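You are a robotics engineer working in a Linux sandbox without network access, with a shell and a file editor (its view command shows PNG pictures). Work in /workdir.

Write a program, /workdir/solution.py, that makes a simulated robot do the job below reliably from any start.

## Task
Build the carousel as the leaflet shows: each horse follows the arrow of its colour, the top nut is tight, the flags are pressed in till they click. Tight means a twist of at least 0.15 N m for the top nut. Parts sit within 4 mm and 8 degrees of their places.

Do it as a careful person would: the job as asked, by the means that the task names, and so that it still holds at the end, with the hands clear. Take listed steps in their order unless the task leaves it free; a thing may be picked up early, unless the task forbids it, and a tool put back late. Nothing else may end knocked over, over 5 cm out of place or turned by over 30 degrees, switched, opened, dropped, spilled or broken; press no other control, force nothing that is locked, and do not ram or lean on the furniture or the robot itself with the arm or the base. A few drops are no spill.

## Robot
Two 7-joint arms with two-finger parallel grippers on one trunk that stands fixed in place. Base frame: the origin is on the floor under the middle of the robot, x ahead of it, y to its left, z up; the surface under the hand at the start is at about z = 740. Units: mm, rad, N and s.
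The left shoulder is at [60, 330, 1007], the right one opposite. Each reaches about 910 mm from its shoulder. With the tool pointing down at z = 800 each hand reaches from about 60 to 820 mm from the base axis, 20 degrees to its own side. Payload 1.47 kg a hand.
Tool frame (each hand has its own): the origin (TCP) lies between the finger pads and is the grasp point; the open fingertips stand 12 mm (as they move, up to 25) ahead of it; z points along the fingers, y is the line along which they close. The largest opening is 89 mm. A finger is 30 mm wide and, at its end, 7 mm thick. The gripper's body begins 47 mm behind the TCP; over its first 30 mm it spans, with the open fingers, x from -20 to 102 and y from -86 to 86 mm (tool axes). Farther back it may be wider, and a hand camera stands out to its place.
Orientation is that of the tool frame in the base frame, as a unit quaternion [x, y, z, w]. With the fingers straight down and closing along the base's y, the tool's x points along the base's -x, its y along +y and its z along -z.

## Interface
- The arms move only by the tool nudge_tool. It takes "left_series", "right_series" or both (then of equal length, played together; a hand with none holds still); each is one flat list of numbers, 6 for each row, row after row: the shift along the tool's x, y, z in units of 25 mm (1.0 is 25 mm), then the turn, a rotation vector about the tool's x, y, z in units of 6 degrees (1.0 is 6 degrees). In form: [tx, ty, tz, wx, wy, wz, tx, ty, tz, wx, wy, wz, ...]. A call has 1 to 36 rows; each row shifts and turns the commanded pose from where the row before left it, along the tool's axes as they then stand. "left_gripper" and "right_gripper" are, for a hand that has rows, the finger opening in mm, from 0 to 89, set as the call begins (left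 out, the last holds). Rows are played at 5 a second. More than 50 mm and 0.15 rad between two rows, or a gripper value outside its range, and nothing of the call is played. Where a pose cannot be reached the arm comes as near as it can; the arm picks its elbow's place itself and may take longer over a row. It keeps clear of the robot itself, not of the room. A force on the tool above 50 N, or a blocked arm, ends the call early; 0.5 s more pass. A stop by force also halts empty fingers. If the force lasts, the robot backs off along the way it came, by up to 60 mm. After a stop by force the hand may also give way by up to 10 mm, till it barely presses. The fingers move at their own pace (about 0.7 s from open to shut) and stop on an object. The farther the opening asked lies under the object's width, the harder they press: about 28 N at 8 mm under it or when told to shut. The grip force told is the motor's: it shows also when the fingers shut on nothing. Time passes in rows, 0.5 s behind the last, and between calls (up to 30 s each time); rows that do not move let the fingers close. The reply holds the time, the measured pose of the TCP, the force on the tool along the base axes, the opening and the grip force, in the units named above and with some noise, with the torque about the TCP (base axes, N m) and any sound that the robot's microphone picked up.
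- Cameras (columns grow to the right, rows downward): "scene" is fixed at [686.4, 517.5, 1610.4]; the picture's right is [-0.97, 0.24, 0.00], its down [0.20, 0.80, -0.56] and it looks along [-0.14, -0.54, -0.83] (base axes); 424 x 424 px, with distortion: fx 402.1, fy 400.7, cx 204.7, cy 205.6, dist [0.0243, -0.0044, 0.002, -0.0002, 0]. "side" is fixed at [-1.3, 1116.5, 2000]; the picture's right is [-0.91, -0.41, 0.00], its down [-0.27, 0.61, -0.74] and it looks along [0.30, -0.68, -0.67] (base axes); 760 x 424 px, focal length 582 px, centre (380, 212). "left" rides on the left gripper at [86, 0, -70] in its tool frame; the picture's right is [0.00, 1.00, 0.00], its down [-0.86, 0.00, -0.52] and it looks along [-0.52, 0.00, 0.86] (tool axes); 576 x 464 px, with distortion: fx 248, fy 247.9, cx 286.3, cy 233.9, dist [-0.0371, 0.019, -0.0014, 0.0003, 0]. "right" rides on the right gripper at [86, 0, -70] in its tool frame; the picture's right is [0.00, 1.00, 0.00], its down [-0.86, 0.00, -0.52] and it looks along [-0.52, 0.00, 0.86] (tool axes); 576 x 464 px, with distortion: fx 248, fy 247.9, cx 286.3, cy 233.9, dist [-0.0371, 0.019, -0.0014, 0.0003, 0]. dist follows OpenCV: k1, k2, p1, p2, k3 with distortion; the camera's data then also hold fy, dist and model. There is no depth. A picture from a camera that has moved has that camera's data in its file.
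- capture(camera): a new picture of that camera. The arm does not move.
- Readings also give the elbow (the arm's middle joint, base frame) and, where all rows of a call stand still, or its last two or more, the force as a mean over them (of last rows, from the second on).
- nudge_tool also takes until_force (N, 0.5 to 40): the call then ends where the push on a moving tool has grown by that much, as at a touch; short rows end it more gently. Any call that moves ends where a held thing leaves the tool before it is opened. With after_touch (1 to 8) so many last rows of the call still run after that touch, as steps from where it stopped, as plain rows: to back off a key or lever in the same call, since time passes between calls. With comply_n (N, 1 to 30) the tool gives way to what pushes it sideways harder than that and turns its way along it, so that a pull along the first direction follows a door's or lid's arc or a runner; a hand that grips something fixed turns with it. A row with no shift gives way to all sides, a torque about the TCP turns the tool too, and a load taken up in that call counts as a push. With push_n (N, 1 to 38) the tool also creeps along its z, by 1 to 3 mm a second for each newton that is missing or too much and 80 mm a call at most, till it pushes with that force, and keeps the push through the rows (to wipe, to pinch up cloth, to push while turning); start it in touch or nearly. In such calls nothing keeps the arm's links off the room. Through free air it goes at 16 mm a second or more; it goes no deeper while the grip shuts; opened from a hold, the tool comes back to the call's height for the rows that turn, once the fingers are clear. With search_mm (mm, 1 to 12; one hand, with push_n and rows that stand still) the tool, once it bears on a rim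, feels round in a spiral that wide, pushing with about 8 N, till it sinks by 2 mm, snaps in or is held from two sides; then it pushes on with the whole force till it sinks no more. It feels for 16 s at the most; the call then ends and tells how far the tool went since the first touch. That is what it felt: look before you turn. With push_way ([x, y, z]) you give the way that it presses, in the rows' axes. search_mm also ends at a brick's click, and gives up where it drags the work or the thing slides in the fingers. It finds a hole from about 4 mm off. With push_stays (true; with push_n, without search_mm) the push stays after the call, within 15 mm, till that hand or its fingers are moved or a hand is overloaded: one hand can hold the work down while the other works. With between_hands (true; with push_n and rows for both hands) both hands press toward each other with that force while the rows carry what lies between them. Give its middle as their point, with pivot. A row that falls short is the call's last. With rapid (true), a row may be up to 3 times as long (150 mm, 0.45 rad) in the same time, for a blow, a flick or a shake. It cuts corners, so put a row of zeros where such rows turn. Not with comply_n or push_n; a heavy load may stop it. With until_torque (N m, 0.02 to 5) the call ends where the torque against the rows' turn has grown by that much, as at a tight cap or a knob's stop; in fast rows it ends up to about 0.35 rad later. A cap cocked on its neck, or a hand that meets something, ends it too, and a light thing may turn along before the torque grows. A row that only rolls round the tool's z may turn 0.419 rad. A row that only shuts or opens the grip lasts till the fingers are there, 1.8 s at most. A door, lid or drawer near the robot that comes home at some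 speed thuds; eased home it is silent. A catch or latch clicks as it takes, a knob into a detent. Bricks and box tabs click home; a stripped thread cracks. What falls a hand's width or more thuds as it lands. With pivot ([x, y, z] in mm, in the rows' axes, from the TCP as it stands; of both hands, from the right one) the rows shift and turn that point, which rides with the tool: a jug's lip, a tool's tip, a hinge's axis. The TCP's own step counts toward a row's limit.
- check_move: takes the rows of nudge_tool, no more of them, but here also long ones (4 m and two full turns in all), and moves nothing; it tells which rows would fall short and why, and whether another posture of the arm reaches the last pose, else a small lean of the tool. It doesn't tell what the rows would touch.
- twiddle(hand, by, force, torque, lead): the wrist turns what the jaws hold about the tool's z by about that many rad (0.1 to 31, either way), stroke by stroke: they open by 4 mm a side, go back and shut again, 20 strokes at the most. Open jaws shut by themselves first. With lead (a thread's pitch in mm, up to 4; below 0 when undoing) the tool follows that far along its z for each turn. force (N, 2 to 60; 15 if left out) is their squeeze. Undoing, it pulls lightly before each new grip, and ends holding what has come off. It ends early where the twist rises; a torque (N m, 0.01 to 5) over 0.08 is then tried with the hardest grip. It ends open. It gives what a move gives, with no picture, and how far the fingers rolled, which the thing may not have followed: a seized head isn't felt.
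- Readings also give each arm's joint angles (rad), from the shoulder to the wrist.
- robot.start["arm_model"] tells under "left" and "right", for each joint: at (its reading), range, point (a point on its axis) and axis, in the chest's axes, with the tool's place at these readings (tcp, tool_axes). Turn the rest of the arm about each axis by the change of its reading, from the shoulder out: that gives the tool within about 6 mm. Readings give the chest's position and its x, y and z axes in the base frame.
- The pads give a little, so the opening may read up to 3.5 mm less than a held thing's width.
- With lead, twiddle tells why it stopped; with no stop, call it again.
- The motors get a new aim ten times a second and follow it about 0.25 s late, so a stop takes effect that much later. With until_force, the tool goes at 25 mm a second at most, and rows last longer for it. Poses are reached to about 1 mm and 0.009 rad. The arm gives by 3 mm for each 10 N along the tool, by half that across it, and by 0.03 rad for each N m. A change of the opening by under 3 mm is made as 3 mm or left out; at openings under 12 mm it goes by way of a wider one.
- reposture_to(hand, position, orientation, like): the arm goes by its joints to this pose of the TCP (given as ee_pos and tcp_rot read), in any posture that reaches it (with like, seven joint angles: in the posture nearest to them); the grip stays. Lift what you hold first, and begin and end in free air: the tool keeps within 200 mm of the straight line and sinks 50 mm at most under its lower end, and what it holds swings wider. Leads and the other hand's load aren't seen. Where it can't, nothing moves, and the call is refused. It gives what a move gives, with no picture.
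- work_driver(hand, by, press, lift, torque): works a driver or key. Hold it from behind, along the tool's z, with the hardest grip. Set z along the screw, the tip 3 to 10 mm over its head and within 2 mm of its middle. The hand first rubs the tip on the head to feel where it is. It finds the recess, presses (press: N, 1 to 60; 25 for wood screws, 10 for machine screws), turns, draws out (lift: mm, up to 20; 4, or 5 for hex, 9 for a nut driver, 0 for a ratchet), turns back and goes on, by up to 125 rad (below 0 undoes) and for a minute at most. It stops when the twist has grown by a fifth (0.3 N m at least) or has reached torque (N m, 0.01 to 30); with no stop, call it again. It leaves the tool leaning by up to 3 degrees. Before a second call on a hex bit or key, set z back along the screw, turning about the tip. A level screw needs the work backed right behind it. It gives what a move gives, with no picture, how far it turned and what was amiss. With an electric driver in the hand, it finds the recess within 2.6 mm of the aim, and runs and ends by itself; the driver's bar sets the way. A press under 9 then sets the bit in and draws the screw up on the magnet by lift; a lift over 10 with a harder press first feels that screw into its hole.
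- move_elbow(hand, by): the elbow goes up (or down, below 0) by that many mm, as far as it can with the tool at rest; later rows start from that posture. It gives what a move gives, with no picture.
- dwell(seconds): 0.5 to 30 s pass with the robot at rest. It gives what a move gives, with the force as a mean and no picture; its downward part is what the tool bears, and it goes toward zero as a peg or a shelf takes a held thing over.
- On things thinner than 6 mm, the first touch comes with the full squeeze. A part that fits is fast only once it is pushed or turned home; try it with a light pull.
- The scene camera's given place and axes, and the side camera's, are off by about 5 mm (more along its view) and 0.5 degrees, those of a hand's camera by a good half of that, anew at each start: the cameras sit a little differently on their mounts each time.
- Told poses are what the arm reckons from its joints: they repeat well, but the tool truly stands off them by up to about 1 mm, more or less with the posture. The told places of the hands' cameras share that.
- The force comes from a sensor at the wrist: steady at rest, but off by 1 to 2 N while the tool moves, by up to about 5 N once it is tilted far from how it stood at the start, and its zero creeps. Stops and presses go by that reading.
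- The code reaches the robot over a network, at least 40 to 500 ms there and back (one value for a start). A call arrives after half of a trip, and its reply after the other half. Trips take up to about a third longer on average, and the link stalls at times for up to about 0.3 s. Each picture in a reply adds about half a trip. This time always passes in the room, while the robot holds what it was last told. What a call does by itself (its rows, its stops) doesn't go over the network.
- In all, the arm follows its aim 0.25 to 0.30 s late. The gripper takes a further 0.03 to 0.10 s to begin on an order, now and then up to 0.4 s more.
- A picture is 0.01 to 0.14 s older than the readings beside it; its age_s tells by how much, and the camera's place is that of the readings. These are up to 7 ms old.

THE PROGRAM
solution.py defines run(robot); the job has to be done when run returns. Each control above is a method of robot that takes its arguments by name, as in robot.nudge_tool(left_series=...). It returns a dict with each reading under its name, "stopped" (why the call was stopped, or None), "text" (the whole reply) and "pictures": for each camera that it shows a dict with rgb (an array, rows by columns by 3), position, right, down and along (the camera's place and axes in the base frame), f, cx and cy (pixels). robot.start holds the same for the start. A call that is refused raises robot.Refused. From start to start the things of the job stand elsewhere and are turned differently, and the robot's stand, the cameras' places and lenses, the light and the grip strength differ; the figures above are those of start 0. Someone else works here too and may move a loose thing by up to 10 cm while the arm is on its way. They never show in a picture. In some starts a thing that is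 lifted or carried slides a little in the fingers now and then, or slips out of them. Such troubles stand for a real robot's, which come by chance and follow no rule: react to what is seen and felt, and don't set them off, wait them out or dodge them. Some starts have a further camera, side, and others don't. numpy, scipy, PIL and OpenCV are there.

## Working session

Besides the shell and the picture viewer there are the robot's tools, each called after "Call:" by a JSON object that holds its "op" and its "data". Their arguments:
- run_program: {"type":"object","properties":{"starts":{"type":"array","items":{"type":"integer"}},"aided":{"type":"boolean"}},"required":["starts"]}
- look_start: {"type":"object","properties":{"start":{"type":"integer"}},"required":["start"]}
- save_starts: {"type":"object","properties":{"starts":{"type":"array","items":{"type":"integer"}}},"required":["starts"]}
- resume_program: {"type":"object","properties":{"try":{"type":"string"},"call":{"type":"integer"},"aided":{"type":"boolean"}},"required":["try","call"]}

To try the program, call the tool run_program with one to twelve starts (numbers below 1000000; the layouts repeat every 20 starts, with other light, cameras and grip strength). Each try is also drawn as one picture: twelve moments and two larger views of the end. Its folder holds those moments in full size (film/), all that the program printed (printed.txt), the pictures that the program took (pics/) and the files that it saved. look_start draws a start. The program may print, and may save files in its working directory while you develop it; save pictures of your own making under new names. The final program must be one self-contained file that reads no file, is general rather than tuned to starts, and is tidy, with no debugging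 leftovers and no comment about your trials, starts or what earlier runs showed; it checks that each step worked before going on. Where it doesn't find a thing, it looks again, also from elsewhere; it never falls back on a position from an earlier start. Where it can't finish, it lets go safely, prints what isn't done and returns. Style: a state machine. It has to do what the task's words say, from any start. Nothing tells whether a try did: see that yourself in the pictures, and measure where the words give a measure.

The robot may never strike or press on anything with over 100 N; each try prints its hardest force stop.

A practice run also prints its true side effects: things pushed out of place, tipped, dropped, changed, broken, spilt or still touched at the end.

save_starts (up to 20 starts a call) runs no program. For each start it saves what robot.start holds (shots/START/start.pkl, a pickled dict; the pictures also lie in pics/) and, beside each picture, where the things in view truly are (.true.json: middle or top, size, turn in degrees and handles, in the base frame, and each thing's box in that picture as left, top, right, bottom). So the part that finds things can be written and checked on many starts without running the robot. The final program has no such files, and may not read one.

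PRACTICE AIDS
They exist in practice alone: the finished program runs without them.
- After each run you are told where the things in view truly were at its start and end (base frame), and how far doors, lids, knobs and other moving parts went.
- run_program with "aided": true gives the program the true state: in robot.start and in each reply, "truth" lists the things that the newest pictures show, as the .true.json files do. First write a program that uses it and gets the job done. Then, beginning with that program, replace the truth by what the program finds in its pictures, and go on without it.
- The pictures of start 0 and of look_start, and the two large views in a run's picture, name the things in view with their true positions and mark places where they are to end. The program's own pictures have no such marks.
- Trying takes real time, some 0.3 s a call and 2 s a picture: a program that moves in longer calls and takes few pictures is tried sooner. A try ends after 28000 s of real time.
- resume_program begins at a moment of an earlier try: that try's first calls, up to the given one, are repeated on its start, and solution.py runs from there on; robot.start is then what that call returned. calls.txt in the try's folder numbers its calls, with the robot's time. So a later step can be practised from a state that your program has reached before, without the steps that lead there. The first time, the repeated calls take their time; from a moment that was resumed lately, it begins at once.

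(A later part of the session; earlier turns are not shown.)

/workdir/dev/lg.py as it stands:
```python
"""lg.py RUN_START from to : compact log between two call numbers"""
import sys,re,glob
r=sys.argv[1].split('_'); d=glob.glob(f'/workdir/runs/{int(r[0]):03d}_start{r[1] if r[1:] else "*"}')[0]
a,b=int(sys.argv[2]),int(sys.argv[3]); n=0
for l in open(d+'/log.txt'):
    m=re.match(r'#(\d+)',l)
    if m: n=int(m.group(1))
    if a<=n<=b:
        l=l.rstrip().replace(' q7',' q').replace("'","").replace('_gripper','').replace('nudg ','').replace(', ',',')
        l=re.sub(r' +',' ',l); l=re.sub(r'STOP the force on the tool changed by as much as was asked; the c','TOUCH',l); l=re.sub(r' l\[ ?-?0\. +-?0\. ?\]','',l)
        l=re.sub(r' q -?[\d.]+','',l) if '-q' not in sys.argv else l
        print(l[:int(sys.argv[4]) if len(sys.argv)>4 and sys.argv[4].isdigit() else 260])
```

```bash
cd /workdir; grep -h "MOVED.*horse\| T .*horse" runs/02[1-8]*/log.txt | awk '{n=NF; if ($n>70) print}' | grep -E " 7[5-7][0-9]\." | sed -e 's/.*horse//' | sort | uniq -c | sort -k4 | awk '{print}' | head -30; python3 dev/lg.py 32_117 232 250 170 | grep -E "^#|==|measure|climb" | grep -v PIC | cut -c1-170 | head -24; python3 dev/lg.py 32_110 186 215 170 | grep -E "TOUCH|== |measure|locate" | cut -c1-170 | head -24;
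```

```text
      1  [ 558. -102.  753.] -125.0 90
      1  [ 451. -104.  753.] 128.0 90
      1  [ 526. -108.  753.] -158.0 89
      1  [ 520. -112.  760.] -158.0 82
      1  [ 516. -112.  760.] -163.0 80
      1  [ 520. -119.  763.] 17.0 85
      1  [ 482. -127.  761.] 150.0 86
      1  [ 543. -257.  753.] -5.0 90
      1  [ 544. -258.  753.] 174.0 90
      1  [499.0, -70.0, 753.0] -164.0 89
      1  [486.0, -7.0, 753.0] 13.0 90
      2  [497.0, -13.0, 753.0] 152.0 90
      1  [484.0, -8.0, 753.0] 16.0 90
      1  [481.0, -10.0, 753.0] 18.0 90
      1  [571. -99. 753.] -129.0 90
      1  [518. -82. 753.] -158.0 90
      1  [498. -69. 753.] -164.0 89
      1  [475. -56. 753.] -28.0 90
      1  [475. -51. 753.] 153.0 90
      1  [523. 231. 753.] 158.0 90
      1  [530. 215. 753.] 158.0 90
      1  [533. 274. 753.] 158.0 90
      1  [527. 246. 753.] 159.0 90
      1  [529. 291. 753.] 159.0 90
      1  [500.  82. 753.] 177.0 90
      1  [499.  19. 753.] 179.0 90
      1  [481. -11. 753.] 18.0 89
      1  [458. -35. 753.] 49.0 90
      2  [499. -65. 753.] 94.0 90
      1  [485. -84. 756.] 151.0 94
#232 609.6 r n2 {right: 0.0} [502.9,-164.8,803.8] b89.9 [-0.2 -0.1] F [-0.5,-0.2,0.4] Mz 0.01 op 28.0
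#233 612.1 r n4 [502.5,-165.6,835.3] b89.9 [-0.1 -0.1] F [-0.1,0.0,-0.2] Mz 0.01 op 28.0
== CARRY after #233 roof 8
#234 614.1 r n5 [502.3,-166.3,1004.5] b89.9 [-0. -0.2] F [-0.2,-0.2,-0.5] Mz 0.01 op 28.0
#235 616.0 r n5 [595.9,-35.6,1004.8] b89.4 [-0.1 -0.1] F [-0.1,-0.4,0.1] Mz 0.02 op 28.0
 measure_grip roof 130 (first 130 max 130) [595.33 -36.1 950.19] y-0.7 l[0.27 0.66] d [-0.64 0.09 0.31] grip [-0.58 -0.65 54.61] sw [0.74 0.35]
== AIM after #236 roof 8
#237 621.3 r n12 {until_force: 3.5} [597.1,18.5,986.1] b89.4 [-0.3 -0.8] F [-0.5,-0.1,-0.3] Mz 0.01 op 28.0
 measure_grip roof 120 (first 120 max 123) [596.91 18.62 931.47] y-0.6 l[-0.12 0.02] d [ 0.15 -0.08 -0.02] grip [-0.66 -0.49 54.62] sw [0.83 0.2 ]
== INSERT after #238 roof 8
#239 625.4 r n2 {until_force: 3.5} [596.6,18.5,977.4] b89.4 [-0.5 -0.8] F [-0.4,-0.4,-0.1] Mz 0.0 op 28.0
#240 628.3 r n13 {until_force: 3.5} [596.6,18.5,933.7] b89.4 [-0.3 -0.8] F [-0.7,0.0,0.8] Mz 0.0 op 28.0 TOUCH
== RELEASE after #240 roof 8
#241 629.8 r n2 {right: 39.0} [596.6,18.4,933.7] b89.4 [-0.3 -0.8] F [-0.3,-0.2,0.3] Mz 0.01 op 38.8
#242 631.1 r n3 [596.7,18.1,970.3] b89.4 [-0.3 -0.8] F [-0.1,-0.1,-0.1] Mz 0.0 op 38.8
== CHECK after #242 roof 8
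 climb roof 0.89 [596.18 10.21 864.74] y-0.6 d [ 0.18 -8.7 0. ]
#244 635.3 r n7 [596.6,18.1,1000.9] b39.4 [-0.9 -0.5] F [-0.6,-0.3,0.3] Mz 0.0 op 38.8
 climb roof 0.89 [590.14 14.29 864.74] y-0.6 d [-5.1 -4.9 0. ]
#246 639.4 r n7 [597.5,18.1,1000.2] b-10.7 [-0.7 0.3] F [-0.2,-0.1,0.2] Mz 0.0 op 38.8
 climb roof 0.89 [590. 20.98 864.74] y-0.6 d [-6.4 0.9 0. ]
== RECOVER after #247 roof 8
#248 644.1 repo r n0 [369.8,-400.3,999.6] b-90.0 [-0. -0.2] F [-0.1,-0.1,0.0] Mz 0.0 op 38.8
#249 645.8 l n2 {left: 89.0} [369.8,400.1,1000.1] b90.2 [ 0.1 -0.1] F [0.5,0.3,-0.6] Mz 0.0 op 88.8
== CARRY after #190 canopy disc 9
 measure_grip canopy disc 187 (first 187 max 187) [601.3 -35.14 949.17] y0.8 l[-0.25 -0.09] d [-0.05 0.05 0.01] grip [-0.09 -0.05 34.93] sw [-0.16 -0.01]
 locate base 84 (first 84 max 87) [601.28 19.87 767.89] y-0.2 d [ 1.63 -0.68 0. ] True
== AIM after #193 canopy disc 9
 locate base 32 (first 31 max 33) [601.28 19.87 767.89] y-0.2 d [0. 0. 0.] False
 measure_grip canopy disc 182 (first 182 max 183) [600.93 19.45 930.87] y-0.3 l[-0.2 -0.11] d [ 0.18 -0.06 0. ] grip [-0.15 0.13 34.93] sw [-0.1 -0.2]
== INSERT after #195 canopy disc 9
#199 460.0 r n14 {until_force: 3.5} [600.9,20.0,953.1] b90.8 [-0. -0.] F [-0.3,0.3,0.0] Mz 0.0 op 26.1 TOUCH
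== AIM after #200 canopy disc 9
 locate base 32 (first 32 max 34) [601.28 19.87 767.89] y-0.2 d [0. 0. 0.] False
 measure_grip canopy disc 185 (first 185 max 185) [601.71 19.77 930.17] y-0.3 l[0.29 0.02] d [-0.07 -0.03 0. ] grip [-0.18 0.06 34.93] sw [-0.06 -0.12]
== INSERT after #202 canopy disc 9
#204 468.4 r n14 {until_force: 3.5} [601.7,20.0,953.4] b90.8 [0.4 0.1] F [-0.6,-0.1,0.7] Mz 0.0 op 26.1 TOUCH
== AIM after #205 canopy disc 9
 locate base 29 (first 29 max 31) [601.28 19.87 767.89] y-0.2 d [0. 0. 0.] False
 measure_grip canopy disc 185 (first 185 max 185) [601.63 19.66 930.96] y0.2 l[-0.19 -0.09] d [-0.03 0.04 -0.01] grip [-0.14 0.02 34.94] sw [-0.09 -0.03]
== INSERT after #207 canopy disc 9
#211 478.7 r n14 {until_force: 3.5} [603.0,21.3,953.5] b91.3 [-0. -0.] F [-0.3,0.0,0.7] Mz 0.0 op 26.1 TOUCH
== AIM after #212 canopy disc 9
 locate base 32 (first 31 max 35) [601.28 19.87 767.89] y-0.2 d [0. 0. 0.] False
 measure_grip canopy disc 181 (first 181 max 181) [600.27 19.33 930.9 ] y-0.3 l[-0.17 0.01] d [-0.05 -0.03 0.04] grip [-0.17 -0.03 34.9 ] sw [ 0.01 -0.01]
== INSERT after #214 canopy disc 9
```

```bash
cd /workdir; for a in "32_110 252 282" "32_115 238 268"; do python3 dev/lg.py $a 170 | grep -E "TOUCH|== (INS|TIG|CAR)|measure|locate" | cut -c1-150 | head -22; echo; done; grep -A12 "== SURVEY" runs/032_start117/log.txt | grep -vE "^#" | head -30;  grep -A22 "== SURVEY" runs/032_start117/log.txt | grep -E "^    [a-z]"
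```

```text
 measure_grip top nut 50 (first 50 max 50) [601.99 -35.52 949.28] y-0.0 l[-0.91 -0.14] d [ 0.09 -0.06 0.14] grip [-0.06 0.09 27.92] sw [-0.47 -0.91]
 locate canopy disc 197 (first 197 max 197) [601.83 19.78 855.4 ] y-0.3 d [1.14 0.09 0. ] True
 locate canopy disc 160 (first 160 max 161) [601.01 19.83 855.4 ] y-0.3 d [-0.82 0.05 0. ] True
 measure_grip top nut 47 (first 47 max 47) [602.27 19.91 931.51] y-0.2 l[ 0.73 -0.26] d [-0.15 0. 0.12] grip [-0.06 -0.06 27.8 ] sw [-0.75 -0.24]
== INSERT after #254 top nut 7
#258 560.7 r n3 {until_force: 3.5} [602.0,20.2,947.1] b89.8 [0.2 0.9] F [-0.4,-0.1,0.9] Mz 0.0 op 24.9 TOUCH
 locate canopy disc 163 (first 163 max 163) [600.63 19.82 855.4 ] y-0.3 d [-0.38 -0.01 -0. ] True
 measure_grip top nut 47 (first 47 max 48) [601.87 19.75 930.71] y-0.0 l[-0.15 0.13] d [0.04 0.04 0.01] grip [-0.02 -0.01 27.79] sw [-0.76 -0.39]
== INSERT after #261 top nut 7
#265 569.7 r n3 {until_force: 3.5} [601.1,19.8,947.0] b89.8 [0.2 0.9] F [-0.5,-0.3,0.8] Mz 0.0 op 24.9 TOUCH
 locate canopy disc 163 (first 163 max 165) [600.7 19.91 855.4 ] y-0.3 d [ 0.07 0.08 -0. ] True
 measure_grip top nut 49 (first 49 max 49) [601.83 19.93 930.54] y-0.2 l[-0.09 -0.46] d [0.08 0.01 0.03] grip [-0.01 0.07 27.76] sw [-0.78 -0.58]
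== INSERT after #268 top nut 7
#272 578.1 r n3 {until_force: 3.5} [601.9,21.2,947.0] b89.3 [0.9 0.4] F [-0.1,-0.1,0.4] Mz 0.0 op 24.9 TOUCH
 locate canopy disc 164 (first 164 max 167) [600.78 19.54 855.4 ] y-0.3 d [ 0.08 -0.36 -0. ] True
 measure_grip top nut 47 (first 47 max 47) [602.07 19.37 930.74] y-0.5 l[-0.09 0.07] d [-0.08 0.01 -0.01] grip [-0. -0.01 27.77] sw [-0.82 -0.33]
== INSERT after #275 top nut 7
#277 585.6 r n3 {until_force: 3.5} [600.2,20.8,941.7] b89.4 [0.5 0.6] F [-2.8,0.8,1.3] Mz 0.0 op 24.9 TOUCH
== TIGHTEN after #277 top nut 7
#282 599.1 l n9 {until_force: 3} [557.2,98.6,789.6] b-60.4 [-27.1 47.3] F [0.4,0.1,2.3] Mz -0.06 op 6.1 TOUCH

 measure_grip top nut 40 (first 40 max 42) [599.85 -35.04 950.82] y0.0 l[-0.42 0.32] d [ 0.5 -0.54 -0.06] grip [-0.1 0.51 28.29] sw [ 0.23 -0.34]
 locate canopy disc 199 (first 199 max 203) [599.72 19.43 856.35] y-0.7 d [ 0.99 -0.03 -0. ] True
 locate canopy disc 162 (first 162 max 162) [598.72 19.24 856.35] y-0.7 d [-0.99 -0.19 0. ] True
 measure_grip top nut 33 (first 33 max 34) [600.24 19.73 933.07] y0.0 l[-0.15 -0.02] d [-0.05 -0.07 -0.04] grip [-0.17 0.46 28.33] sw [ 0.38 -0.39]
== INSERT after #241 top nut 7
#244 510.8 r n3 {until_force: 3.5} [598.7,19.2,949.4] b89.8 [ 0.2 -0.4] F [0.3,-0.2,0.4] Mz 0.0 op 25.0 TOUCH
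 locate canopy disc 161 (first 161 max 161) [598.6 19.27 856.35] y-0.7 d [-0.13 0.03 0. ] True
 measure_grip top nut 37 (first 37 max 37) [599.12 19.26 932.52] y0.0 l[-0.27 -0.13] d [0.08 0.13 0.05] grip [-0.04 0.54 28.27] sw [ 0.28 -0.51]
== INSERT after #247 top nut 7
#250 517.7 r n3 {until_force: 3.5} [599.3,19.0,949.5] b89.7 [ 0.6 -0.2] F [0.7,0.0,1.1] Mz -0.01 op 25.0 TOUCH
 locate canopy disc 160 (first 160 max 162) [598.49 19.56 856.35] y-0.7 d [-0.1 0.29 0. ] True
 measure_grip top nut 36 (first 36 max 36) [599.24 18.95 932.44] y-0.0 l[0.24 0.04] d [0.02 0.02 0.02] grip [-0.02 0.56 28.25] sw [ 0.2 -0.41]
== INSERT after #253 top nut 7
#257 526.0 r n3 {until_force: 3.5} [598.7,20.7,948.7] b89.8 [ 0.3 -0.3] F [-0.6,-0.3,0.2] Mz 0.0 op 25.0 TOUCH
 locate canopy disc 163 (first 163 max 165) [598.25 19.62 856.35] y-0.7 d [-0.24 0.06 0. ] True
 measure_grip top nut 39 (first 39 max 39) [598.97 19.1 933.19] y0.0 l[-0.13 -0.05] d [-0.21 -0.13 -0.05] grip [-0.16 0.35 28.31] sw [ 0.28 -0.29]
== INSERT after #260 top nut 7
#264 534.4 r n3 {until_force: 3.5} [597.1,20.8,944.1] b89.8 [ 0.1 -0.4] F [-0.3,-0.1,0.7] Mz 0.02 op 25.0 TOUCH
== TIGHTEN after #264 top nut 7

== SURVEY after #20 column 16
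    canopy disc [(661, -185, -1)]
    roof [(503, -165, 0)]
    column []
--
== SURVEY after #29 column 16
    canopy disc [(662, -186, 0)]
    roof [(504, -165, 0)]
    column [(578, -304, -1)]
--
== SURVEY after #126 white horse 12
    canopy disc [(661, -185, -1)]
    roof [(503, -165, 0)]
    canopy disc [(661, -185, -1)]
    roof [(503, -165, 0)]
    column []
    pink horse [(482, 334, -93), (482, 175, -93)]
    teal horse [(567, 175, -90), (482, 255, -90)]
    top nut [(489, -290, 0)]
    white horse [(568, 335, -90), (568, 255, -90)]
    flag [(657, 349, -98), (656, 307, -90), (656, 266, -87), (656, 182, -85), (657, 224, -91), (656, 140, -82)]
    canopy disc [(662, -186, 0)]
    roof [(504, -165, 0)]
    column [(578, -304, -1)]
    pink horse [(484, 174, -93), (483, 334, -90)]
    teal horse [(567, 175, -87), (483, 253, -87)]
    top nut [(489, -286, 0)]
    white horse [(568, 254, -90)]
    flag [(656, 265, -93), (657, 182, -95), (657, 223, -94), (657, 140, -87)]
    canopy disc [(661, -185, -1)]
    roof [(503, -165, 0)]
    pink horse [(482, 334, -90)]
    teal horse [(481, 255, -90)]
    top nut [(489, -291, 0)]
    white horse [(568, 335, -90)]
    flag [(657, 307, -93), (657, 349, -93), (657, 265, -93), (657, 182, -93), (657, 224, -87), (657, 140, -87)]
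```

```bash
cd /workdir && wc -l src/*.py && cat src/c_job.py | sed -n 1,420p
```

```text
  617 src/a_vision.py
  143 src/a_vision2.py
  360 src/b_arm.py
  762 src/c_job.py
 1882 total


# ---------------------------------------------------------------- the job

State = Enum("State", "CALIBRATE NEXT SURVEY APPROACH GRASP CARRY AIM INSERT TIGHTEN RELEASE CHECK "
                      "RECOVER PICK_UP SET_DOWN HAND_OVER DRAG FINISH")

TOUCH = 3.5
SNUG, FIRM = 0.18, 0.25
PITCH = 1.25
MEETING = (420.0, 0.0, 960.0)


class Step:
    """A part and its seat on the base.

    mouth is the height at which it first meets its mate, gap the height over that from which it is
    aimed, facing the camera's bearing against the part's x (None if any will do), and top the tool's
    height for carrying it over everything. home is where the part stood at first, felt tells that it
    was felt to go home, and missed lists pinches that failed."""

    def __init__(self, part, seat, mouth=BASE.ROD, gap=12.0, facing=None):
        self.part, self.seat, self.mouth, self.gap, self.facing = part, seat, mouth, gap, facing
        self.on_rod, self.top = facing is None, CRUISE if part in (NUT, FLAG) else HIGH
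        self.arm = self.home = None
        self.tries, self.felt, self.missed = Counter(), False, []

    def count(self, action, limit):
        """Counts a try at an action, and gives up beyond the limit."""
        self.tries[action] += 1
        if self.tries[action] > limit:
            raise Trouble(f"cannot {action} the {self.part.name}")
        return self.tries[action]


def leaflet(arrows):
    """The steps in the leaflet's order, for these arrows by their angle on the base."""
    ring = (240, 300, 0, 60, 120, 180)
    steps = [Step(COLUMN, frame())]
    for angle in ring:
        colour, way = arrows[angle]
        seat = frame(polar(BASE.RING, angle, -BASE.SOCKET), angle + 90 * way)
        steps.append(Step(HORSES[colour], seat, mouth=0.0, gap=33.0, facing=-90 * way))
    canopy = COLUMN.height + DISC.THICK
    steps += [Step(DISC, frame(COLUMN.height * UP)), Step(ROOF, frame(canopy * UP)),
              Step(NUT, frame((canopy + ROOF.height) * UP))]
    for angle in ring:
        seat = frame(polar(DISC.RING, angle, canopy - FLAG.PEG), -90)
        steps.append(Step(FLAG, seat, mouth=canopy, gap=14.0, facing=180))
    return steps


def spots(centre, reach, z, pitch):
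    """Level grid points about a centre, listed block by block."""
    points = grid(reach, int(2 * reach / pitch) + 1) + np.r_[centre[:2], z]
    return points[np.argsort(points[:, :2] // 36 @ [100, 1], kind="stable")]


def sightings(view, part, z, pitch=3.0):
    """Where a view shows a part standing at that height, best first."""
    ahead = view.eye + view.camera[:3, 2] * [120, 120, 0]
    points = spots(ahead, 260, z, pitch)
    points = points[view.faces(points + 0.5 * part.height * UP)]
    return search(view, part, points, part.least) if len(points) else []


class Job:
    """base is the carousel's pose, marker the part by which it is seen, loose the parts still to fit, and
    stands the racks that they came on. found is the pose of the part in work before it is gripped,
    taken how it lay in the tool's frame when it was gripped, and grip how it lies now. rights tells
    that a fallen part is held so that it can be stood up or passed on."""

    def __init__(self, robot):
        self.link = Link(robot)
        self.arms = [Arm(self.link, side) for side in ("right", "left")]
        self.base, self.marker = None, (BASE, frame())
        self.steps, self.done, self.loose, self.stands = None, [], {}, None
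        self.found = self.taken = self.grip = self.rights = None

    def run(self, state=State.CALIBRATE):
        try:
            while state is not State.FINISH:
                try:
                    state = getattr(self, state.name.lower())()
                except Slipped:
                    state = State.RECOVER
        except (Trouble, self.link.robot.Refused) as trouble:
            print("Stopped:", trouble)
            self.let_go()
        for arm in self.arms:
            arm.park()
        undone = ["the whole carousel"] if self.steps is None else [step.part.name for step in self.steps]
        print("Not done: " + ", ".join(undone) if undone else "The carousel is built.")

    # ------------------------------------------------------------ what the states share

    @property
    def step(self):
        return self.steps[0]

    @property
    def board(self):
        return self.base[2, 3] - BASE.HEIGHT

    @property
    def held(self):
        return self.arm.pose @ self.grip

    @property
    def height(self):
        """How far the lower end of the part in hand is over the platform."""
        return (self.held - self.base)[2, 3]

    def use(self, arm):
        for other in self.arms:
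            if other is not arm:
                other.park()
        self.arm = arm

    def nearest_arms(self, place):
        return sorted(self.arms, key=lambda arm: apart(place, arm.shoulder))

    def lookouts(self, attempt):
        """Poses from which the arm in use sees its half of the table; others at each attempt."""
        facing = (180, 240, 120, 0)[attempt % 4]
        for ahead, aside in ((520, 240), (650, 170)):
            middle = np.array([ahead, aside * self.arm.outward, 960])
            yield upright(middle + polar(25, facing), facing)

    def seat(self):
        """Where the part in hand belongs, in the nearest of the turns that are all the same."""
        seat = self.base @ self.step.seat
        off = yaw_of(self.held) - yaw_of(seat)
        period = self.step.part.period
        return seat @ frame(yaw=off - wrap(off, period) if period else off)

    def tool_for(self, height):
        """The tool's pose that holds the part over its seat, its end at that height over the platform."""
        return shifted(self.seat(), (height - self.step.seat[2, 3]) * UP) @ np.linalg.inv(self.grip)

    def check_hold(self):
        if self.arm.reading("opening") < 2:
            raise Slipped

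    def locate(self, view):
        """Measures the carousel's pose anew. Tells whether the view allowed it."""
        part, seat = self.marker
        expected = self.base @ seat
        doubt = (3, 3, 0, 0, 0, 2)
        pose, agreeing = fit(view, part.outline, expected, doubt)
        rough = [climb([view], part, expected, 12, 30)]
        if agreeing < 60:
            rough += search(view, part, spots(expected[:3, 3], 130, expected[2, 3], 5), part.least)[:1]
        guesses = [shifted(guess, 0, turn * UP) for _, guess in rough for turn in (0, -5, 5)]
        for guess in guesses + [shifted(expected, shift) for shift in grid(3, 2)]:
            other, count = fit(view, part.outline, guess, doubt)
            if count > agreeing + 5:
                pose, agreeing = other, count
        if agreeing < 35:
            return False
        turn = wrap(yaw_of(pose) - yaw_of(expected), part.period)
        self.base = frame(pose[:3, 3], yaw_of(expected) + turn) @ np.linalg.inv(seat)
        return True

    def locate_from_elsewhere(self):
        """Turns the camera to other sides till it shows the carousel, and comes back."""
        start = self.arm.aim
        for turn in (70, -70, 180):
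            self.arm.sweep(shifted(start, 0, turn * UP))
            if self.locate(self.arm.look()):
                break
        else:
            raise Trouble("the carousel is not to be seen")
        self.arm.sweep(start)

    def measure_grip(self, view):
        """Measures how the part lies in the fingers, where it may have slid or swung."""
        part, tool = self.step.part, self.arm.pose
        pinch = tool @ frame((0, 0, FINGERS - 12))
        best = 10
        for slide in range(0, 24, 4):
            for swing in part.swings:
                guess = pinch @ turned((0, swing, 0)) @ frame((0, 0, slide + 12 - FINGERS)) @ self.taken
                doubt = (1, 1, 1.5 if slide else 0.3, 0.7, 0.7, 0.5 if part.slender else 3 * bool(part.period))
                pose, agreeing = fit(view, part.outline, guess, doubt, pivot=pinch[:3, 3])
                worth = agreeing * (0.88 if slide else 1) * (0.85 if swing else 1)
                if worth > best:
                    best, self.grip = worth, np.linalg.inv(tool) @ pose

    def sight(self, view, near, swing=180):
        """The pose of the step's part at or about a place, or None."""
        part = self.step.part
        value, pose = climb([view], part, near, 10, swing)
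        if value < part.least:
            others = search(view, part, spots(near[:3, 3], 120, near[2, 3], 3), part.least)
            others = [other for _, other in others if apart(other, self.base) > BASE.RADIUS
                      and all(apart(other, twin) > 15 for twin in self.loose[part])]
            if not others:
                return None
            pose = others[0]
        doubt = (1, 1, 0, 0, 0, 5 * bool(swing)) if part.slender else (2, 2, 0.5, 0, 0, 5 * bool(part.period))
        return fit(view, part.outline, pose, doubt)[0]

    def tool_at(self, pose):
        """The tool's pose for taking the step's part where it stands."""
        part = self.step.part
        if self.step.on_rod:
            facing = -90 * self.step.arm.outward
            if part is COLUMN:
                facing += wrap(yaw_of(pose) + 7.5 - facing, 15)
        else:
            facing = yaw_of(pose) + self.step.facing
        return upright(apply(pose, (part.lead, 0, part.hold)), facing)

    def hover_at(self, pose):
        """The tool's pose for sighting the step's part; a flag is seen from its broad side."""
        part = self.step.part
        hover = shifted(self.tool_at(pose), (part.height + FINGERS - part.hold + 18) * UP)
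        if part is FLAG:
            ahead = bearing(pose[:3, 3] - self.step.arm.shoulder)
            hover = upright(hover[:3, 3], ahead + wrap(yaw_of(pose) + 90 - ahead, 180))
        return hover

    def detour(self, start, end):
        """Points that lead round the carousel's rod instead of over it."""
        axis = self.base[:3, 3]
        radius, begin = 45.0, bearing(start - axis)
        turn = wrap(bearing(end - axis) - begin)
        first, last = (np.degrees(np.arccos(min(1, radius / apart(point, axis)))) for point in (start, end))
        return [np.r_[(axis + polar(radius, begin + np.sign(turn) * angle))[:2], end[2]]
                for angle in np.arange(first, abs(turn) - last, 20)]

    def book(self, pose):
        """Counts the step as done, with its part at that pose."""
        step = self.steps.pop(0)
        self.done.append(step)
        if step.part is DISC:
            self.marker = DISC, np.linalg.inv(self.base) @ pose
            for later in self.steps:
                if later.part is FLAG:
                    later.seat = self.marker[1] @ np.linalg.inv(step.seat) @ later.seat
        return State.NEXT

    def let_go(self):
        """Sets a part that is still in hand down where it came from, and clears the fingers."""
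        arm = self.arm
        with suppress(Slipped, self.link.robot.Refused):
            if self.grip is not None and arm.reading("opening") > 2:
                home = self.found @ np.linalg.inv(self.grip)
                if arm.travel(shifted(home, 60 * UP), top=self.step.top):
                    arm.move(home, pace=5, until_force=TOUCH)
            arm.grip(min(89, arm.reading("opening") + 12))
            arm.lift(40, pace=10)

    # ------------------------------------------------------------ what the states share when a part has gone astray

    def surroundings(self):
        """The parts that are where they should be, each with its pose."""
        return ([(BASE, self.base)] + [(step.part, self.base @ step.seat) for step in self.done]
                + [(part, pose) for part, poses in self.loose.items() for pose in poses])

    def relief(self, floor, margin=2.0):
        points = [apply(pose, part.points) for part, pose in self.surroundings()]
        return Relief(np.concatenate(points + [self.stands]), min(floor, self.board), margin)

    def hunt(self, place):
        """The pose of the step's part, looked for about a place and then to either side of it, or None."""
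        def look_over(middle, **options):
            self.use(self.nearest_arms(middle)[0])
            self.arm.rise()
            self.arm.grip(89)
            for view in self.arm.look_round(middle, CRUISE - 5, **options):
                hull.add(view, middle)

        for aside in (0, 170, -170):
            hull, middle = Hull(self.step.part, self.surroundings()), np.array([place[0], place[1] + aside, self.board])
            look_over(middle)
            share, pose = hull.find(middle, [arm.shoulder for arm in self.arms])
            if share > 0.42:
                look_over(apply(pose, hull.middle), turn=40, wider=60)
                share, pose = hull.refine(pose, either_end=True)
            if share > 0.5:
                return pose
        return None

    def settled(self, pose):
        """The pose of the step's part, set onto what bears it where the views cannot tell it from that."""
        step, pose = self.step, trued(self.step.part, pose)
        bottom, seat = lowest(step.part, pose), self.base @ step.seat
        rises = [(at - pose)[2, 3] for at in (step.home, seat) if standing(pose) and apart(pose, at) < 5]
        rises = rises or [-self.relief(self.board).room(pose, step.part.points), self.board - bottom, TABLE - bottom]
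        rise = min(rises, key=abs)
        return shifted(pose, rise * UP) if abs(rise) < (12 if standing(pose) else 4.5) else pose

    def ready(self, pose):
        """Tells whether the step's part can be taken at that pose as from its rack."""
        arm, tool = self.step.arm, self.tool_at(pose)
        return (standing(pose) and apart(tool, arm.shoulder) < SPAN + 35 * self.seated(pose)
                and self.relief(pose[2, 3]).room(tool, hand(self.step.part.width + 14)) > 1 and arm.reaches(tool))

    def seated(self, pose):
        """Tells whether the step's part is on its seat; the nut may be anywhere on its thread."""
        seat, play = self.base @ self.step.seat, 16.5 if self.step.part is NUT else 4.5
        return standing(pose) and apart(pose, seat) < 4.5 and abs((pose - seat)[2, 3]) < play

    def plan_pinch(self, pose, rough=False):
        """The best way to take the step's part at a pose, squarely or roughly, or None."""
        step, floor = self.step, lowest(self.step.part, pose)
        turns, margin = (level_turns(pose), 1) if rough else (square_turns(step.part, pose), 2)
        for pinch in pinches(step.part, pose, turns, self.relief(floor, margin), self.relief(floor, 7)):
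            if all(np.abs((pinch.tool - other) * [1, 1, 1, 0.02]).max() > 0.15 for other in step.missed):
                for arm in self.nearest_arms(pose):
                    if arm.reaches(pinch.tool, step.top):
                        wrong_hand = step.part.slender and arm is step.arm
                        return pinch._replace(arm=arm, rights=pinch.rights and not wrong_hand)
        return None

    def lay_downs(self):
        """The tool's poses that stand the part in hand on a free place, or lay it ready for that, or just leave it."""
        part, arm, relief = self.step.part, self.arm, self.relief(self.board, 7)
        angle = np.degrees(np.arctan2(self.grip[0, 2], -self.grip[2, 2]))
        level = angle - np.copysign(90, angle)
        wanted = [level] if part.slender else [angle, level] if self.rights else [level, angle]
        tilts = [(tilt, True) for tilt in wanted if abs(tilt) < 62] + [(np.clip(wanted[0], -40, 40), False)]
        places = [self.step.home[:3, 3]] * (part in (DISC, ROOF)) + list(islice(relief.clearings(), 8))
        turns = sorted(range(-165, 181, 30), key=lambda turn: abs(abs(turn) - 80))
        for (tilt, exact), place, turn in product(tilts, places, turns):
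            tool = upright((0, 0, 0), bearing(place - arm.shoulder) + turn * arm.outward) @ turned((0, tilt, 0))
            pose = tool @ self.grip
            shift = place - np.r_[apply(pose, part.height / 2 * UP)[:2], lowest(part, pose)]
            tool, pose = shifted(tool, shift), shifted(pose, shift)
            slack = 0.8 * part.foot if exact else 15
            roomy = relief.room(tool, hand(part.width + 14)) > -slack and relief.room(pose, part.points) > -2
            if roomy and arm.reaches(tool, self.step.top) and (not exact or self.handy(pose)):
                yield tool

    def handy(self, pose):
        """Tells whether one more grip would do to right the step's part from that pose."""
        if standing(pose):
            return self.ready(pose)
        pinch = self.plan_pinch(pose)
        return pinch is not None and pinch.rights

    def drags(self, attempt):
        """The tool's poses behind or on the part, each with a shift that draws it into the open and an arm for it."""
        part, relief = self.step.part, self.relief(lowest(self.step.part, self.found))
        points = apply(self.found, part.points)
        shifts = [polar(length, heading) for length, heading in product((30, 60, 110, 170), range(0, 360, 10))]
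        shifts.sort(key=lambda shift: -relief.gain(points, shift))
        heights = (part.points[:, 2].mean(), 0.8 * part.height, 0.15 * part.height)
        for shift, height, behind in product(np.roll(shifts[:40], -3 * attempt, 0), heights, (13, 0)):
            near = points[np.hypot(*(points - apply(self.found, height * UP)).T[:2]) < 6]
            start, back = near[near[:, 2] > near[:, 2].max() - 1].mean(0), polar(behind, bearing(-shift))
            if behind:
                start = np.r_[(start + back)[:2], relief.floor + 3]
            path = line(0 * shift, shift - back, int(np.linalg.norm(shift) / 10) + 2)
            for tilt, facing in product((0, 25, -25, 45), range(0, 360, 30)):
                tool = upright(start, facing) @ turned((0, tilt, 0)) @ frame((13 * np.sign(tilt), 0, -FINGERS))
                if all(relief.room(shifted(tool, step), hand(0)) > 0 for step in path):
                    for arm in self.nearest_arms(start):
                        if arm.reaches(tool) and arm.reaches(shifted(tool, path[-1])):
                            yield tool, path[-1], arm

    # ------------------------------------------------------------ the states

    def calibrate(self):
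        """Each camera circles the base, to find its own seat, the base and the arrows."""
        for _ in range(3):
            self.base = None
            views = [self.circle(arm) for arm in self.arms]
            if all(views):
                break
        else:
            raise Trouble("the views of the base do not agree")
        pose = self.base
        arrows = {angle: BASE.arrow(views[-1], pose, angle) for angle in range(0, 360, 60)}
        front = min((angle for angle in arrows if arrows[angle][0] == "pink"),
                    key=lambda angle: abs(wrap(yaw_of(pose) + angle)), default=0)
        self.base = pose @ frame(yaw=front)
        self.steps = leaflet({angle: arrows[(angle + front) % 360] for angle in arrows})
        return State.NEXT

    def circle(self, arm):
        """Takes four views of the base and fits the arm's camera to them. Gives them if they agree."""
        self.use(arm)
        rough = self.find_base() if self.base is None else self.base
        arm.aim, arm.offset = shifted(arm.aim, arm.offset), np.zeros(3)
        views, poses = [], []
        for view in arm.look_round(rough[:3, 3]):
            value, pose = climb([view], BASE, rough, 15, 15)
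            if value < BASE.least:
                return None
            if not views:
                arm.cast = view.cast_at(apply(pose, arc(66, 0, 0, 175, 10)))
            views.append(view)
            poses.append(fit(view, BASE.outline, pose, (5, 5, 5, 0, 0, 3))[0])
        if len(views) < 3:
            return None
        mount, pose, error = calibrate(views, poses)
        if self.base is None:
            self.base = pose
        offset = (pose - self.base)[:3, 3]
        if error > 0.4 or np.linalg.norm(offset) > 6:
            return None
        arm.mount, arm.offset, arm.aim = mount, offset, shifted(arm.aim, -offset)
        for view in views:
            view.remount(mount, -offset)
        return views

    def find_base(self):
        for attempt in range(3):
            middle = upright((540, 60 * self.arm.outward, 985), 180)
            for pose in ([] if attempt else [middle]) + list(self.lookouts(attempt)):
                self.arm.travel(pose)
                seen = sightings(self.arm.look(), BASE, TABLE + 28, 6)
                if seen:
                    return seen[0][1]
        raise Trouble("the base is not to be seen")
```

```bash
cd /workdir && cat src/c_job.py | sed -n 420,770p
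```

```text
    def next(self):
        """Chooses the nearest of the step's parts, and the arm for it."""
        if not self.steps:
            return State.FINISH
        step, poses = self.step, self.loose.get(self.step.part)
        if not poses:
            return State.SURVEY
        poses.sort(key=lambda pose: apart(pose, self.base))
        self.found = step.home = poses.pop(0)
        step.arm = self.nearest_arms(step.home)[0]
        return State.APPROACH

    def survey(self):
        """Looks the table over for the parts that are still to be fitted."""
        attempt = self.step.count("find", 4) - 1
        views = []
        for arm in sorted(self.arms, key=lambda arm: arm is not self.arm):
            self.use(arm)
            for pose in self.lookouts(attempt):
                arm.travel(pose)
                views.append(arm.look())
        wanted = [step.part for step in self.steps]
        taken, self.loose = [(BASE.RADIUS, self.base)], {}
        for part in (DISC, ROOF, COLUMN, HORSES["pink"], HORSES["teal"], NUT, HORSES["white"], FLAG):
            if part not in wanted:
                continue
            rated = []
            for view in views:
                for _, pose in sightings(view, part, self.board + part.rest):
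                    if all(apart(pose, other) > 12 for _, other in rated):
                        middle = pose[:3, 3] + 0.5 * part.height * UP
                        seeing = [view] + [other for other in views if other is not view and other.faces(middle)
                                           and apart(other.eye, pose) < 260]
                        pose = climb(seeing, part, pose, 3, 180)[1]
                        rated.append((np.mean([score(other, part, pose) for other in seeing]), pose))
            self.loose[part] = []
            for value, pose in sorted(rated, key=lambda item: -item[0]):
                free = all(apart(pose, other) > radius + 0.5 * part.radius for radius, other in taken)
                if free and value > 0.8 * part.least and len(self.loose[part]) < wanted.count(part):
                    self.loose[part].append(pose)
                    taken.append((part.radius, pose))
        if self.stands is None and any(self.loose.values()):
            self.stands = stands([(part, pose) for part, poses in self.loose.items() for pose in poses])
        return State.NEXT

    def approach(self):
        """Goes over the part and sights it from close by."""
        self.use(self.step.arm)
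        arm, pose = self.arm, self.found
        for _ in range(5):
            hover = self.hover_at(pose)
            if apart(hover, arm.aim) < 30 and abs(wrap(yaw_of(hover) - yaw_of(arm.aim))) < 30:
                arm.sweep(hover)
            elif not arm.travel(hover, opening=self.step.part.width + 14):
                break
            pose = self.sight(arm.look(), pose)
            if pose is None:
                break
            better = self.hover_at(pose)
            if apart(better, hover) < 5 and abs(wrap(yaw_of(better) - yaw_of(hover))) < 15:
                self.found = pose
                return State.GRASP
        return State.RECOVER

    def grasp(self):
        step, arm = self.step, self.arm
        part, attempt = step.part, step.count("take", 10)
        level, tool = arm.aim[2, 3], self.tool_at(self.found)
        arm.sweep(shifted(tool, (level - tool[2, 3]) * UP), opening=part.width + 14)
        pose = None if arm.move(tool, pace=5, until_force=6) else self.sight(arm.look(), self.found, 0)
        if pose is not None and apart(pose, self.found) < 4:
            if apart(self.tool_at(pose), arm.pose) > 0.8:
                arm.move(shifted(tool, (pose - self.found)[:3, 3]))
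            if abs(arm.grip(0) - part.width) < min(3.5, part.width - 2):
                self.grip = np.linalg.inv(arm.pose) @ pose
                self.grip[1, 3] = 0
                if not step.on_rod:
                    self.grip[:3, :3] = upright((0, 0, 0), step.facing)[:3, :3].T
                self.taken, step.felt = self.grip.copy(), False
                if part is NUT and self.seated(pose):
                    return State.TIGHTEN
                arm.lift(32, pace=8)
                return State.CARRY
            arm.grip(part.width + 14)
        arm.lift(level - arm.aim[2, 3])
        return State.APPROACH if attempt % 2 else State.RECOVER

    def carry(self):
        """Brings the part over its seat, clear of all that stands on the way."""
        step, arm = self.step, self.arm
        step.count("carry", 10)
        tallest = step.seat[2, 3] + step.part.height if not step.on_rod else step.mouth
        for clearance in (15, 10) if step.part is FLAG else (30, 20, 12):
            high = self.tool_for(tallest + clearance) @ frame((-55 * step.on_rod, 0, 0))
            if arm.posture(high) is not None:
                break
        arm.lift((high - arm.aim)[2, 3])
        self.check_hold()
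        arm.sweep(high, by=[] if step.on_rod else self.detour(arm.aim[:3, 3], high[:3, 3]))
        if apart(arm.pose, high) > 25:
            return State.CARRY
        before, view = self.base, arm.look()
        self.check_hold()
        self.measure_grip(view)
        if not self.locate(view):
            self.locate_from_elsewhere()
        return State.AIM if apart(before, self.base) < 8 else State.CARRY

    def aim(self):
        """Sights the part against its seat from close over it, till a new look changes nothing."""
        step, arm = self.step, self.arm
        for _ in range(3):
            if arm.move(self.tool_for(step.mouth + step.gap), pace=5, until_force=TOUCH):
                return State.CARRY
            before, view = self.base, arm.look()
            self.check_hold()
            self.locate(view)
            self.measure_grip(view)
            if apart(before, self.base) > 8:
                return State.CARRY
            if np.linalg.norm((self.tool_for(step.mouth + step.gap) - arm.pose)[:3, 3] * [1, 1, 0.3]) < 1.5:
                break
        return State.INSERT

    def insert(self):
        """Lowers the part till it touches. Further tries spiral outward from the aim."""
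        step, arm = self.step, self.arm
        part, attempt = step.part, step.count("fit", 12)
        end = {NUT: step.mouth - 5, COLUMN: BASE.ROD + 9 - PALM - self.grip[2, 3]}.get(part, step.seat[2, 3])
        above = shifted(self.tool_for(step.mouth + 3), polar(0.6 * np.sqrt(attempt - 1), 137.5 * attempt))
        if not arm.move(above, pace=5, until_force=TOUCH):
            arm.trim(above, self.grip[:3, 3])
            pace, force = (5, TOUCH) if step.on_rod else (3, 2 * TOUCH)
            arm.lift(end - step.mouth - 6, pace=pace, until_force=force)
        self.check_hold()
        early = self.height - step.mouth
        if early > 2:
            self.taken[2, 3] = self.grip[2, 3] = self.grip[2, 3] + early
        elif self.gone_home():
            return State.TIGHTEN if part is NUT else State.RELEASE
        arm.lift(step.mouth + step.gap - self.height, pace=10)
        return State.AIM if attempt % 4 else State.CARRY

    def gone_home(self):
        """Tells whether the part has entered its mate. A peg that stands on the rim feels for the hole."""
        step, arm, touched = self.step, self.arm, self.height
        if step.on_rod:
            return touched < step.mouth - (3 if step.part is NUT else 10)
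        if step.part is not FLAG:
            if touched > step.seat[2, 3] + 2:
                arm.press(10, search_mm=3)
            return self.height < 0.5 * step.seat[2, 3]
        if "snap" in arm.press(14, rows=10):
            return True
        told = arm.press(26, search_mm=3)
        if "it sank" in told and "snap" not in told:
            return "snap" in arm.press(34, rows=15) or self.height < touched - 6
        return "snap" in told

    def pin(self, arm):
        """Presses the platform's edge to the mat with the other hand's shut fingers. Gives the way back."""
        angle = yaw_of(self.base) + 60 * round((120 * arm.outward - yaw_of(self.base)) / 60)
        sideways = upright((0, 0, 0), angle + 180) @ turned((0, 72, 0))

        def corner_at(radius, height):
            return frame(self.base[:3, 3] + polar(radius, angle, height)) @ sideways @ frame((15, 0, -FINGERS))

        way = [corner_at(190, 130), corner_at(110, 10), corner_at(70.5, 10)]
        arm.grip(6)
        if not arm.jump(way[0]) or arm.move(way[1], pace=25) or arm.move(way[2], pace=5, until_force=4):
            raise Trouble("the other hand does not get to the base")
        arm.move(corner_at(70.5, -8), pace=2, until_force=3)
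        arm.press(15, rows=10, push_way=(-UP @ sideways[:3, :3]).tolist(), push_stays=True)
        return way[::-1]

    def draw_up(self, zero):
        """Turns the nut on in short steps. Tells whether it then holds the twist."""
        twist = 0.0
        for _ in range(8):
            if twist > FIRM or self.arm.roll_room(1) < 8:
                break
            self.arm.screw(8, spin=4)
            twist = self.arm.reading("moment")[2] - zero
        return twist > SNUG

    def tighten(self):
        """Runs the nut down in long strokes of the wrist, while the other hand holds the base."""
        arm, helper = self.arm, next(other for other in self.arms if other is not self.arm)
        centre, lowest = apply(self.held, NUT.hold * UP), (self.base @ self.step.seat)[2, 3] + NUT.hold
        arm.aim, zero = arm.pose, arm.reading("moment")[2]
        way_back = self.pin(helper)
        try:
            for _ in range(16):
                angle = arm.roll_room(1)
                sink = np.clip(centre[2] - lowest, 0, PITCH * angle / 360)
                if arm.screw(angle, sink, until_torque=SNUG) and self.draw_up(zero):
                    return State.RELEASE
                centre[2] -= sink
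                arm.grip(NUT.width + 14)
                arm.screw(-arm.roll_room(-1))
                arm.aim = arm.pose
                arm.move(upright(centre, yaw_of(arm.aim)))
                if abs(arm.grip(0) - NUT.width) > 3.5:
                    raise Slipped
            self.grip = None
            raise Trouble("the top nut does not get tight")
        finally:
            helper.aim = helper.pose
            helper.lift(12, pace=4)
            helper.move(*way_back[1:], pace=20)
            helper.jump(helper.home)

    def release(self):
        part, arm = self.step.part, self.arm
        arm.grip(part.width + 11)
        arm.lift(part.height + FINGERS - part.hold + 25 + (60 if part is COLUMN else 0), pace=15)
        self.grip, self.step.felt = None, True
        return State.CHECK

    def check(self):
        """Looks whether the part sits where it belongs; if in doubt, from another side too."""
        step, arm = self.step, self.arm
        for attempt in range(3):
            if attempt:
                arm.sweep(arm.above(shifted(arm.aim, 0, 50 * arm.outward * UP)))
            view = arm.look()
            self.locate(view)
            seat = self.base @ step.seat
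            value, pose = climb([view], step.part, seat, 6, 12)
            if value > 0.7 * step.part.least and apart(pose, seat) < 4.5:
                break
        else:
            return State.RECOVER
        if step.part is DISC:
            pose = max((fit(view, DISC.outline, guess, (1, 1, 1, 0, 0, 3)) for guess in (seat, pose)),
                       key=lambda result: result[1])[0]
        if step.part is NUT:
            disc = self.base @ self.marker[1]
            roof = climb([view], ROOF, disc @ frame(DISC.THICK * UP), 3, 30)[1]
            roof = fit(view, ROOF.outline, roof, (1, 1, 0.5, 0, 0, 3))[0]
            self.marker = Canopy(np.linalg.inv(disc) @ roof), self.marker[1]
        return self.book(pose)

    def recover(self):
        """Looks for a part that is not where it should be, and chooses the way to get it back."""
        step, part = self.step, self.step.part
        step.count("get back", 12)
        self.grip = None
        pose = self.hunt(self.arm.pose[:3, 3])
        if pose is None:
            return State.SURVEY
        self.found, seat = self.settled(pose), self.base @ step.seat
        if self.seated(self.found):
            true = part not in (NUT, FLAG) and abs(wrap(yaw_of(pose) - yaw_of(seat), part.period)) < 5
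            if step.felt or true or part is COLUMN:
                return self.book(seat)
        return State.APPROACH if self.ready(self.found) else State.PICK_UP

    def pick_up(self):
        """Takes a part that has fallen over, or stands where it cannot be taken as from its rack."""
        step = self.step
        pinch = None if step.missed[1:] else self.plan_pinch(self.found) or self.plan_pinch(self.found, rough=True)
        if pinch is None:
            return State.DRAG
        arm = pinch.arm
        self.use(arm)
        step.missed.append(pinch.tool)
        back = [shifted(pinch.tool, shift) for shift in (12 * pinch.way, 30 * pinch.way, 30 * pinch.way + 80 * UP)]
        if not arm.travel(back[2], opening=pinch.opening):
            return State.PICK_UP
        floor = min(lowest(step.part, self.found), self.board)
        grazing = apply(pinch.tool, hand(pinch.opening))[:, 2].min() < floor + 3
        if not arm.move(back[1], back[0], pace=8, until_force=TOUCH):
            if arm.move(shifted(pinch.tool, -12 * grazing * pinch.way), pace=2, until_force=2.5):
                arm.lift(0.8)
        if (arm.pose - pinch.tool)[2, 3] < 12 and 2 < arm.grip(0) < pinch.width + 3.5:
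            self.grip = np.linalg.inv(pinch.tool) @ self.found
            self.rights = pinch.rights and arm.reading("opening") > pinch.width - 3.5
            step.felt, step.missed = False, []
            arm.move(*back[1:], pace=8)
            return State.HAND_OVER if self.rights and step.part.slender else State.SET_DOWN
        arm.grip(pinch.opening)
        arm.move(*back[1:], pace=15)
        return State.RECOVER

    def set_down(self):
        """Stands the part on a free place. From a pinch that does not allow it, lays it there instead."""
        arm = self.arm
        self.check_hold()
        if not any(arm.travel(shifted(tool, 110 * UP), top=self.step.top) for tool in self.lay_downs()):
            raise Trouble(f"there is no room to set the {self.step.part.name} down")
        if not arm.lift(-98, pace=8, until_force=TOUCH):
            arm.lift(-22, pace=2, until_force=2.5)
        arm.grip(min(89, arm.reading("opening") + 15))
        arm.move(arm.aim @ frame(-45 * UP), pace=10)
        arm.lift(90)
        return State.RECOVER

    def hand_over(self):
        """Passes a part that is too slender to be stood up to the hand that is to fit it."""
        giver, taker, width = self.arm, self.step.arm, self.step.part.width
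        side, grip = np.sign(self.grip[0, 2]), np.linalg.inv(self.tool_at(frame(2 * UP)))
        self.rights = False
        for turn in (0, 20, -20, 40, -40):
            tool = upright(MEETING, 90 * side * taker.outward + turn) @ turned((0, 60 * side, 0))
            other = tool @ self.grip @ np.linalg.inv(grip)
            if taker.reaches(other) and giver.travel(tool):
                break
        else:
            return State.SET_DOWN
        self.check_hold()
        other = giver.pose @ self.grip @ np.linalg.inv(grip)
        if taker.travel(other @ frame(-60 * UP)):
            if not taker.move(other, pace=5, opening=24, until_force=TOUCH) and 2 < taker.grip(0) < width + 3.5:
                giver.grip(26)
                giver.move(giver.aim @ frame(-120 * UP), pace=15)
                self.use(taker)
                self.found, self.grip, self.taken = self.step.home, grip, grip.copy()
                return State.CARRY
            taker.grip(24)
            taker.move(other @ frame(-90 * UP), pace=15)
        self.use(giver)
        return State.SET_DOWN

    def drag(self):
        """Draws a part that the fingers cannot straddle into the open, under their shut tips."""
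        self.step.missed = []
        for tool, shift, arm in self.drags(self.step.count("draw out", 8) - 1):
            self.use(arm)
            if arm.travel(shifted(tool, 110 * UP), opening=0):
                break
        else:
            raise Trouble(f"the {self.step.part.name} lies where the fingers do not get at it")
        if arm.lift(-90, pace=8, until_force=TOUCH) or arm.lift(-40, pace=2, until_force=2.5):
            arm.move(shifted(arm.aim, shift), pace=3, push_n=3, push_way=(-UP @ tool[:3, :3]).tolist(), until_force=12)
        arm.aim = arm.pose
        arm.lift(110, pace=15)
        return State.RECOVER


def run(robot):
    Job(robot).run()
```

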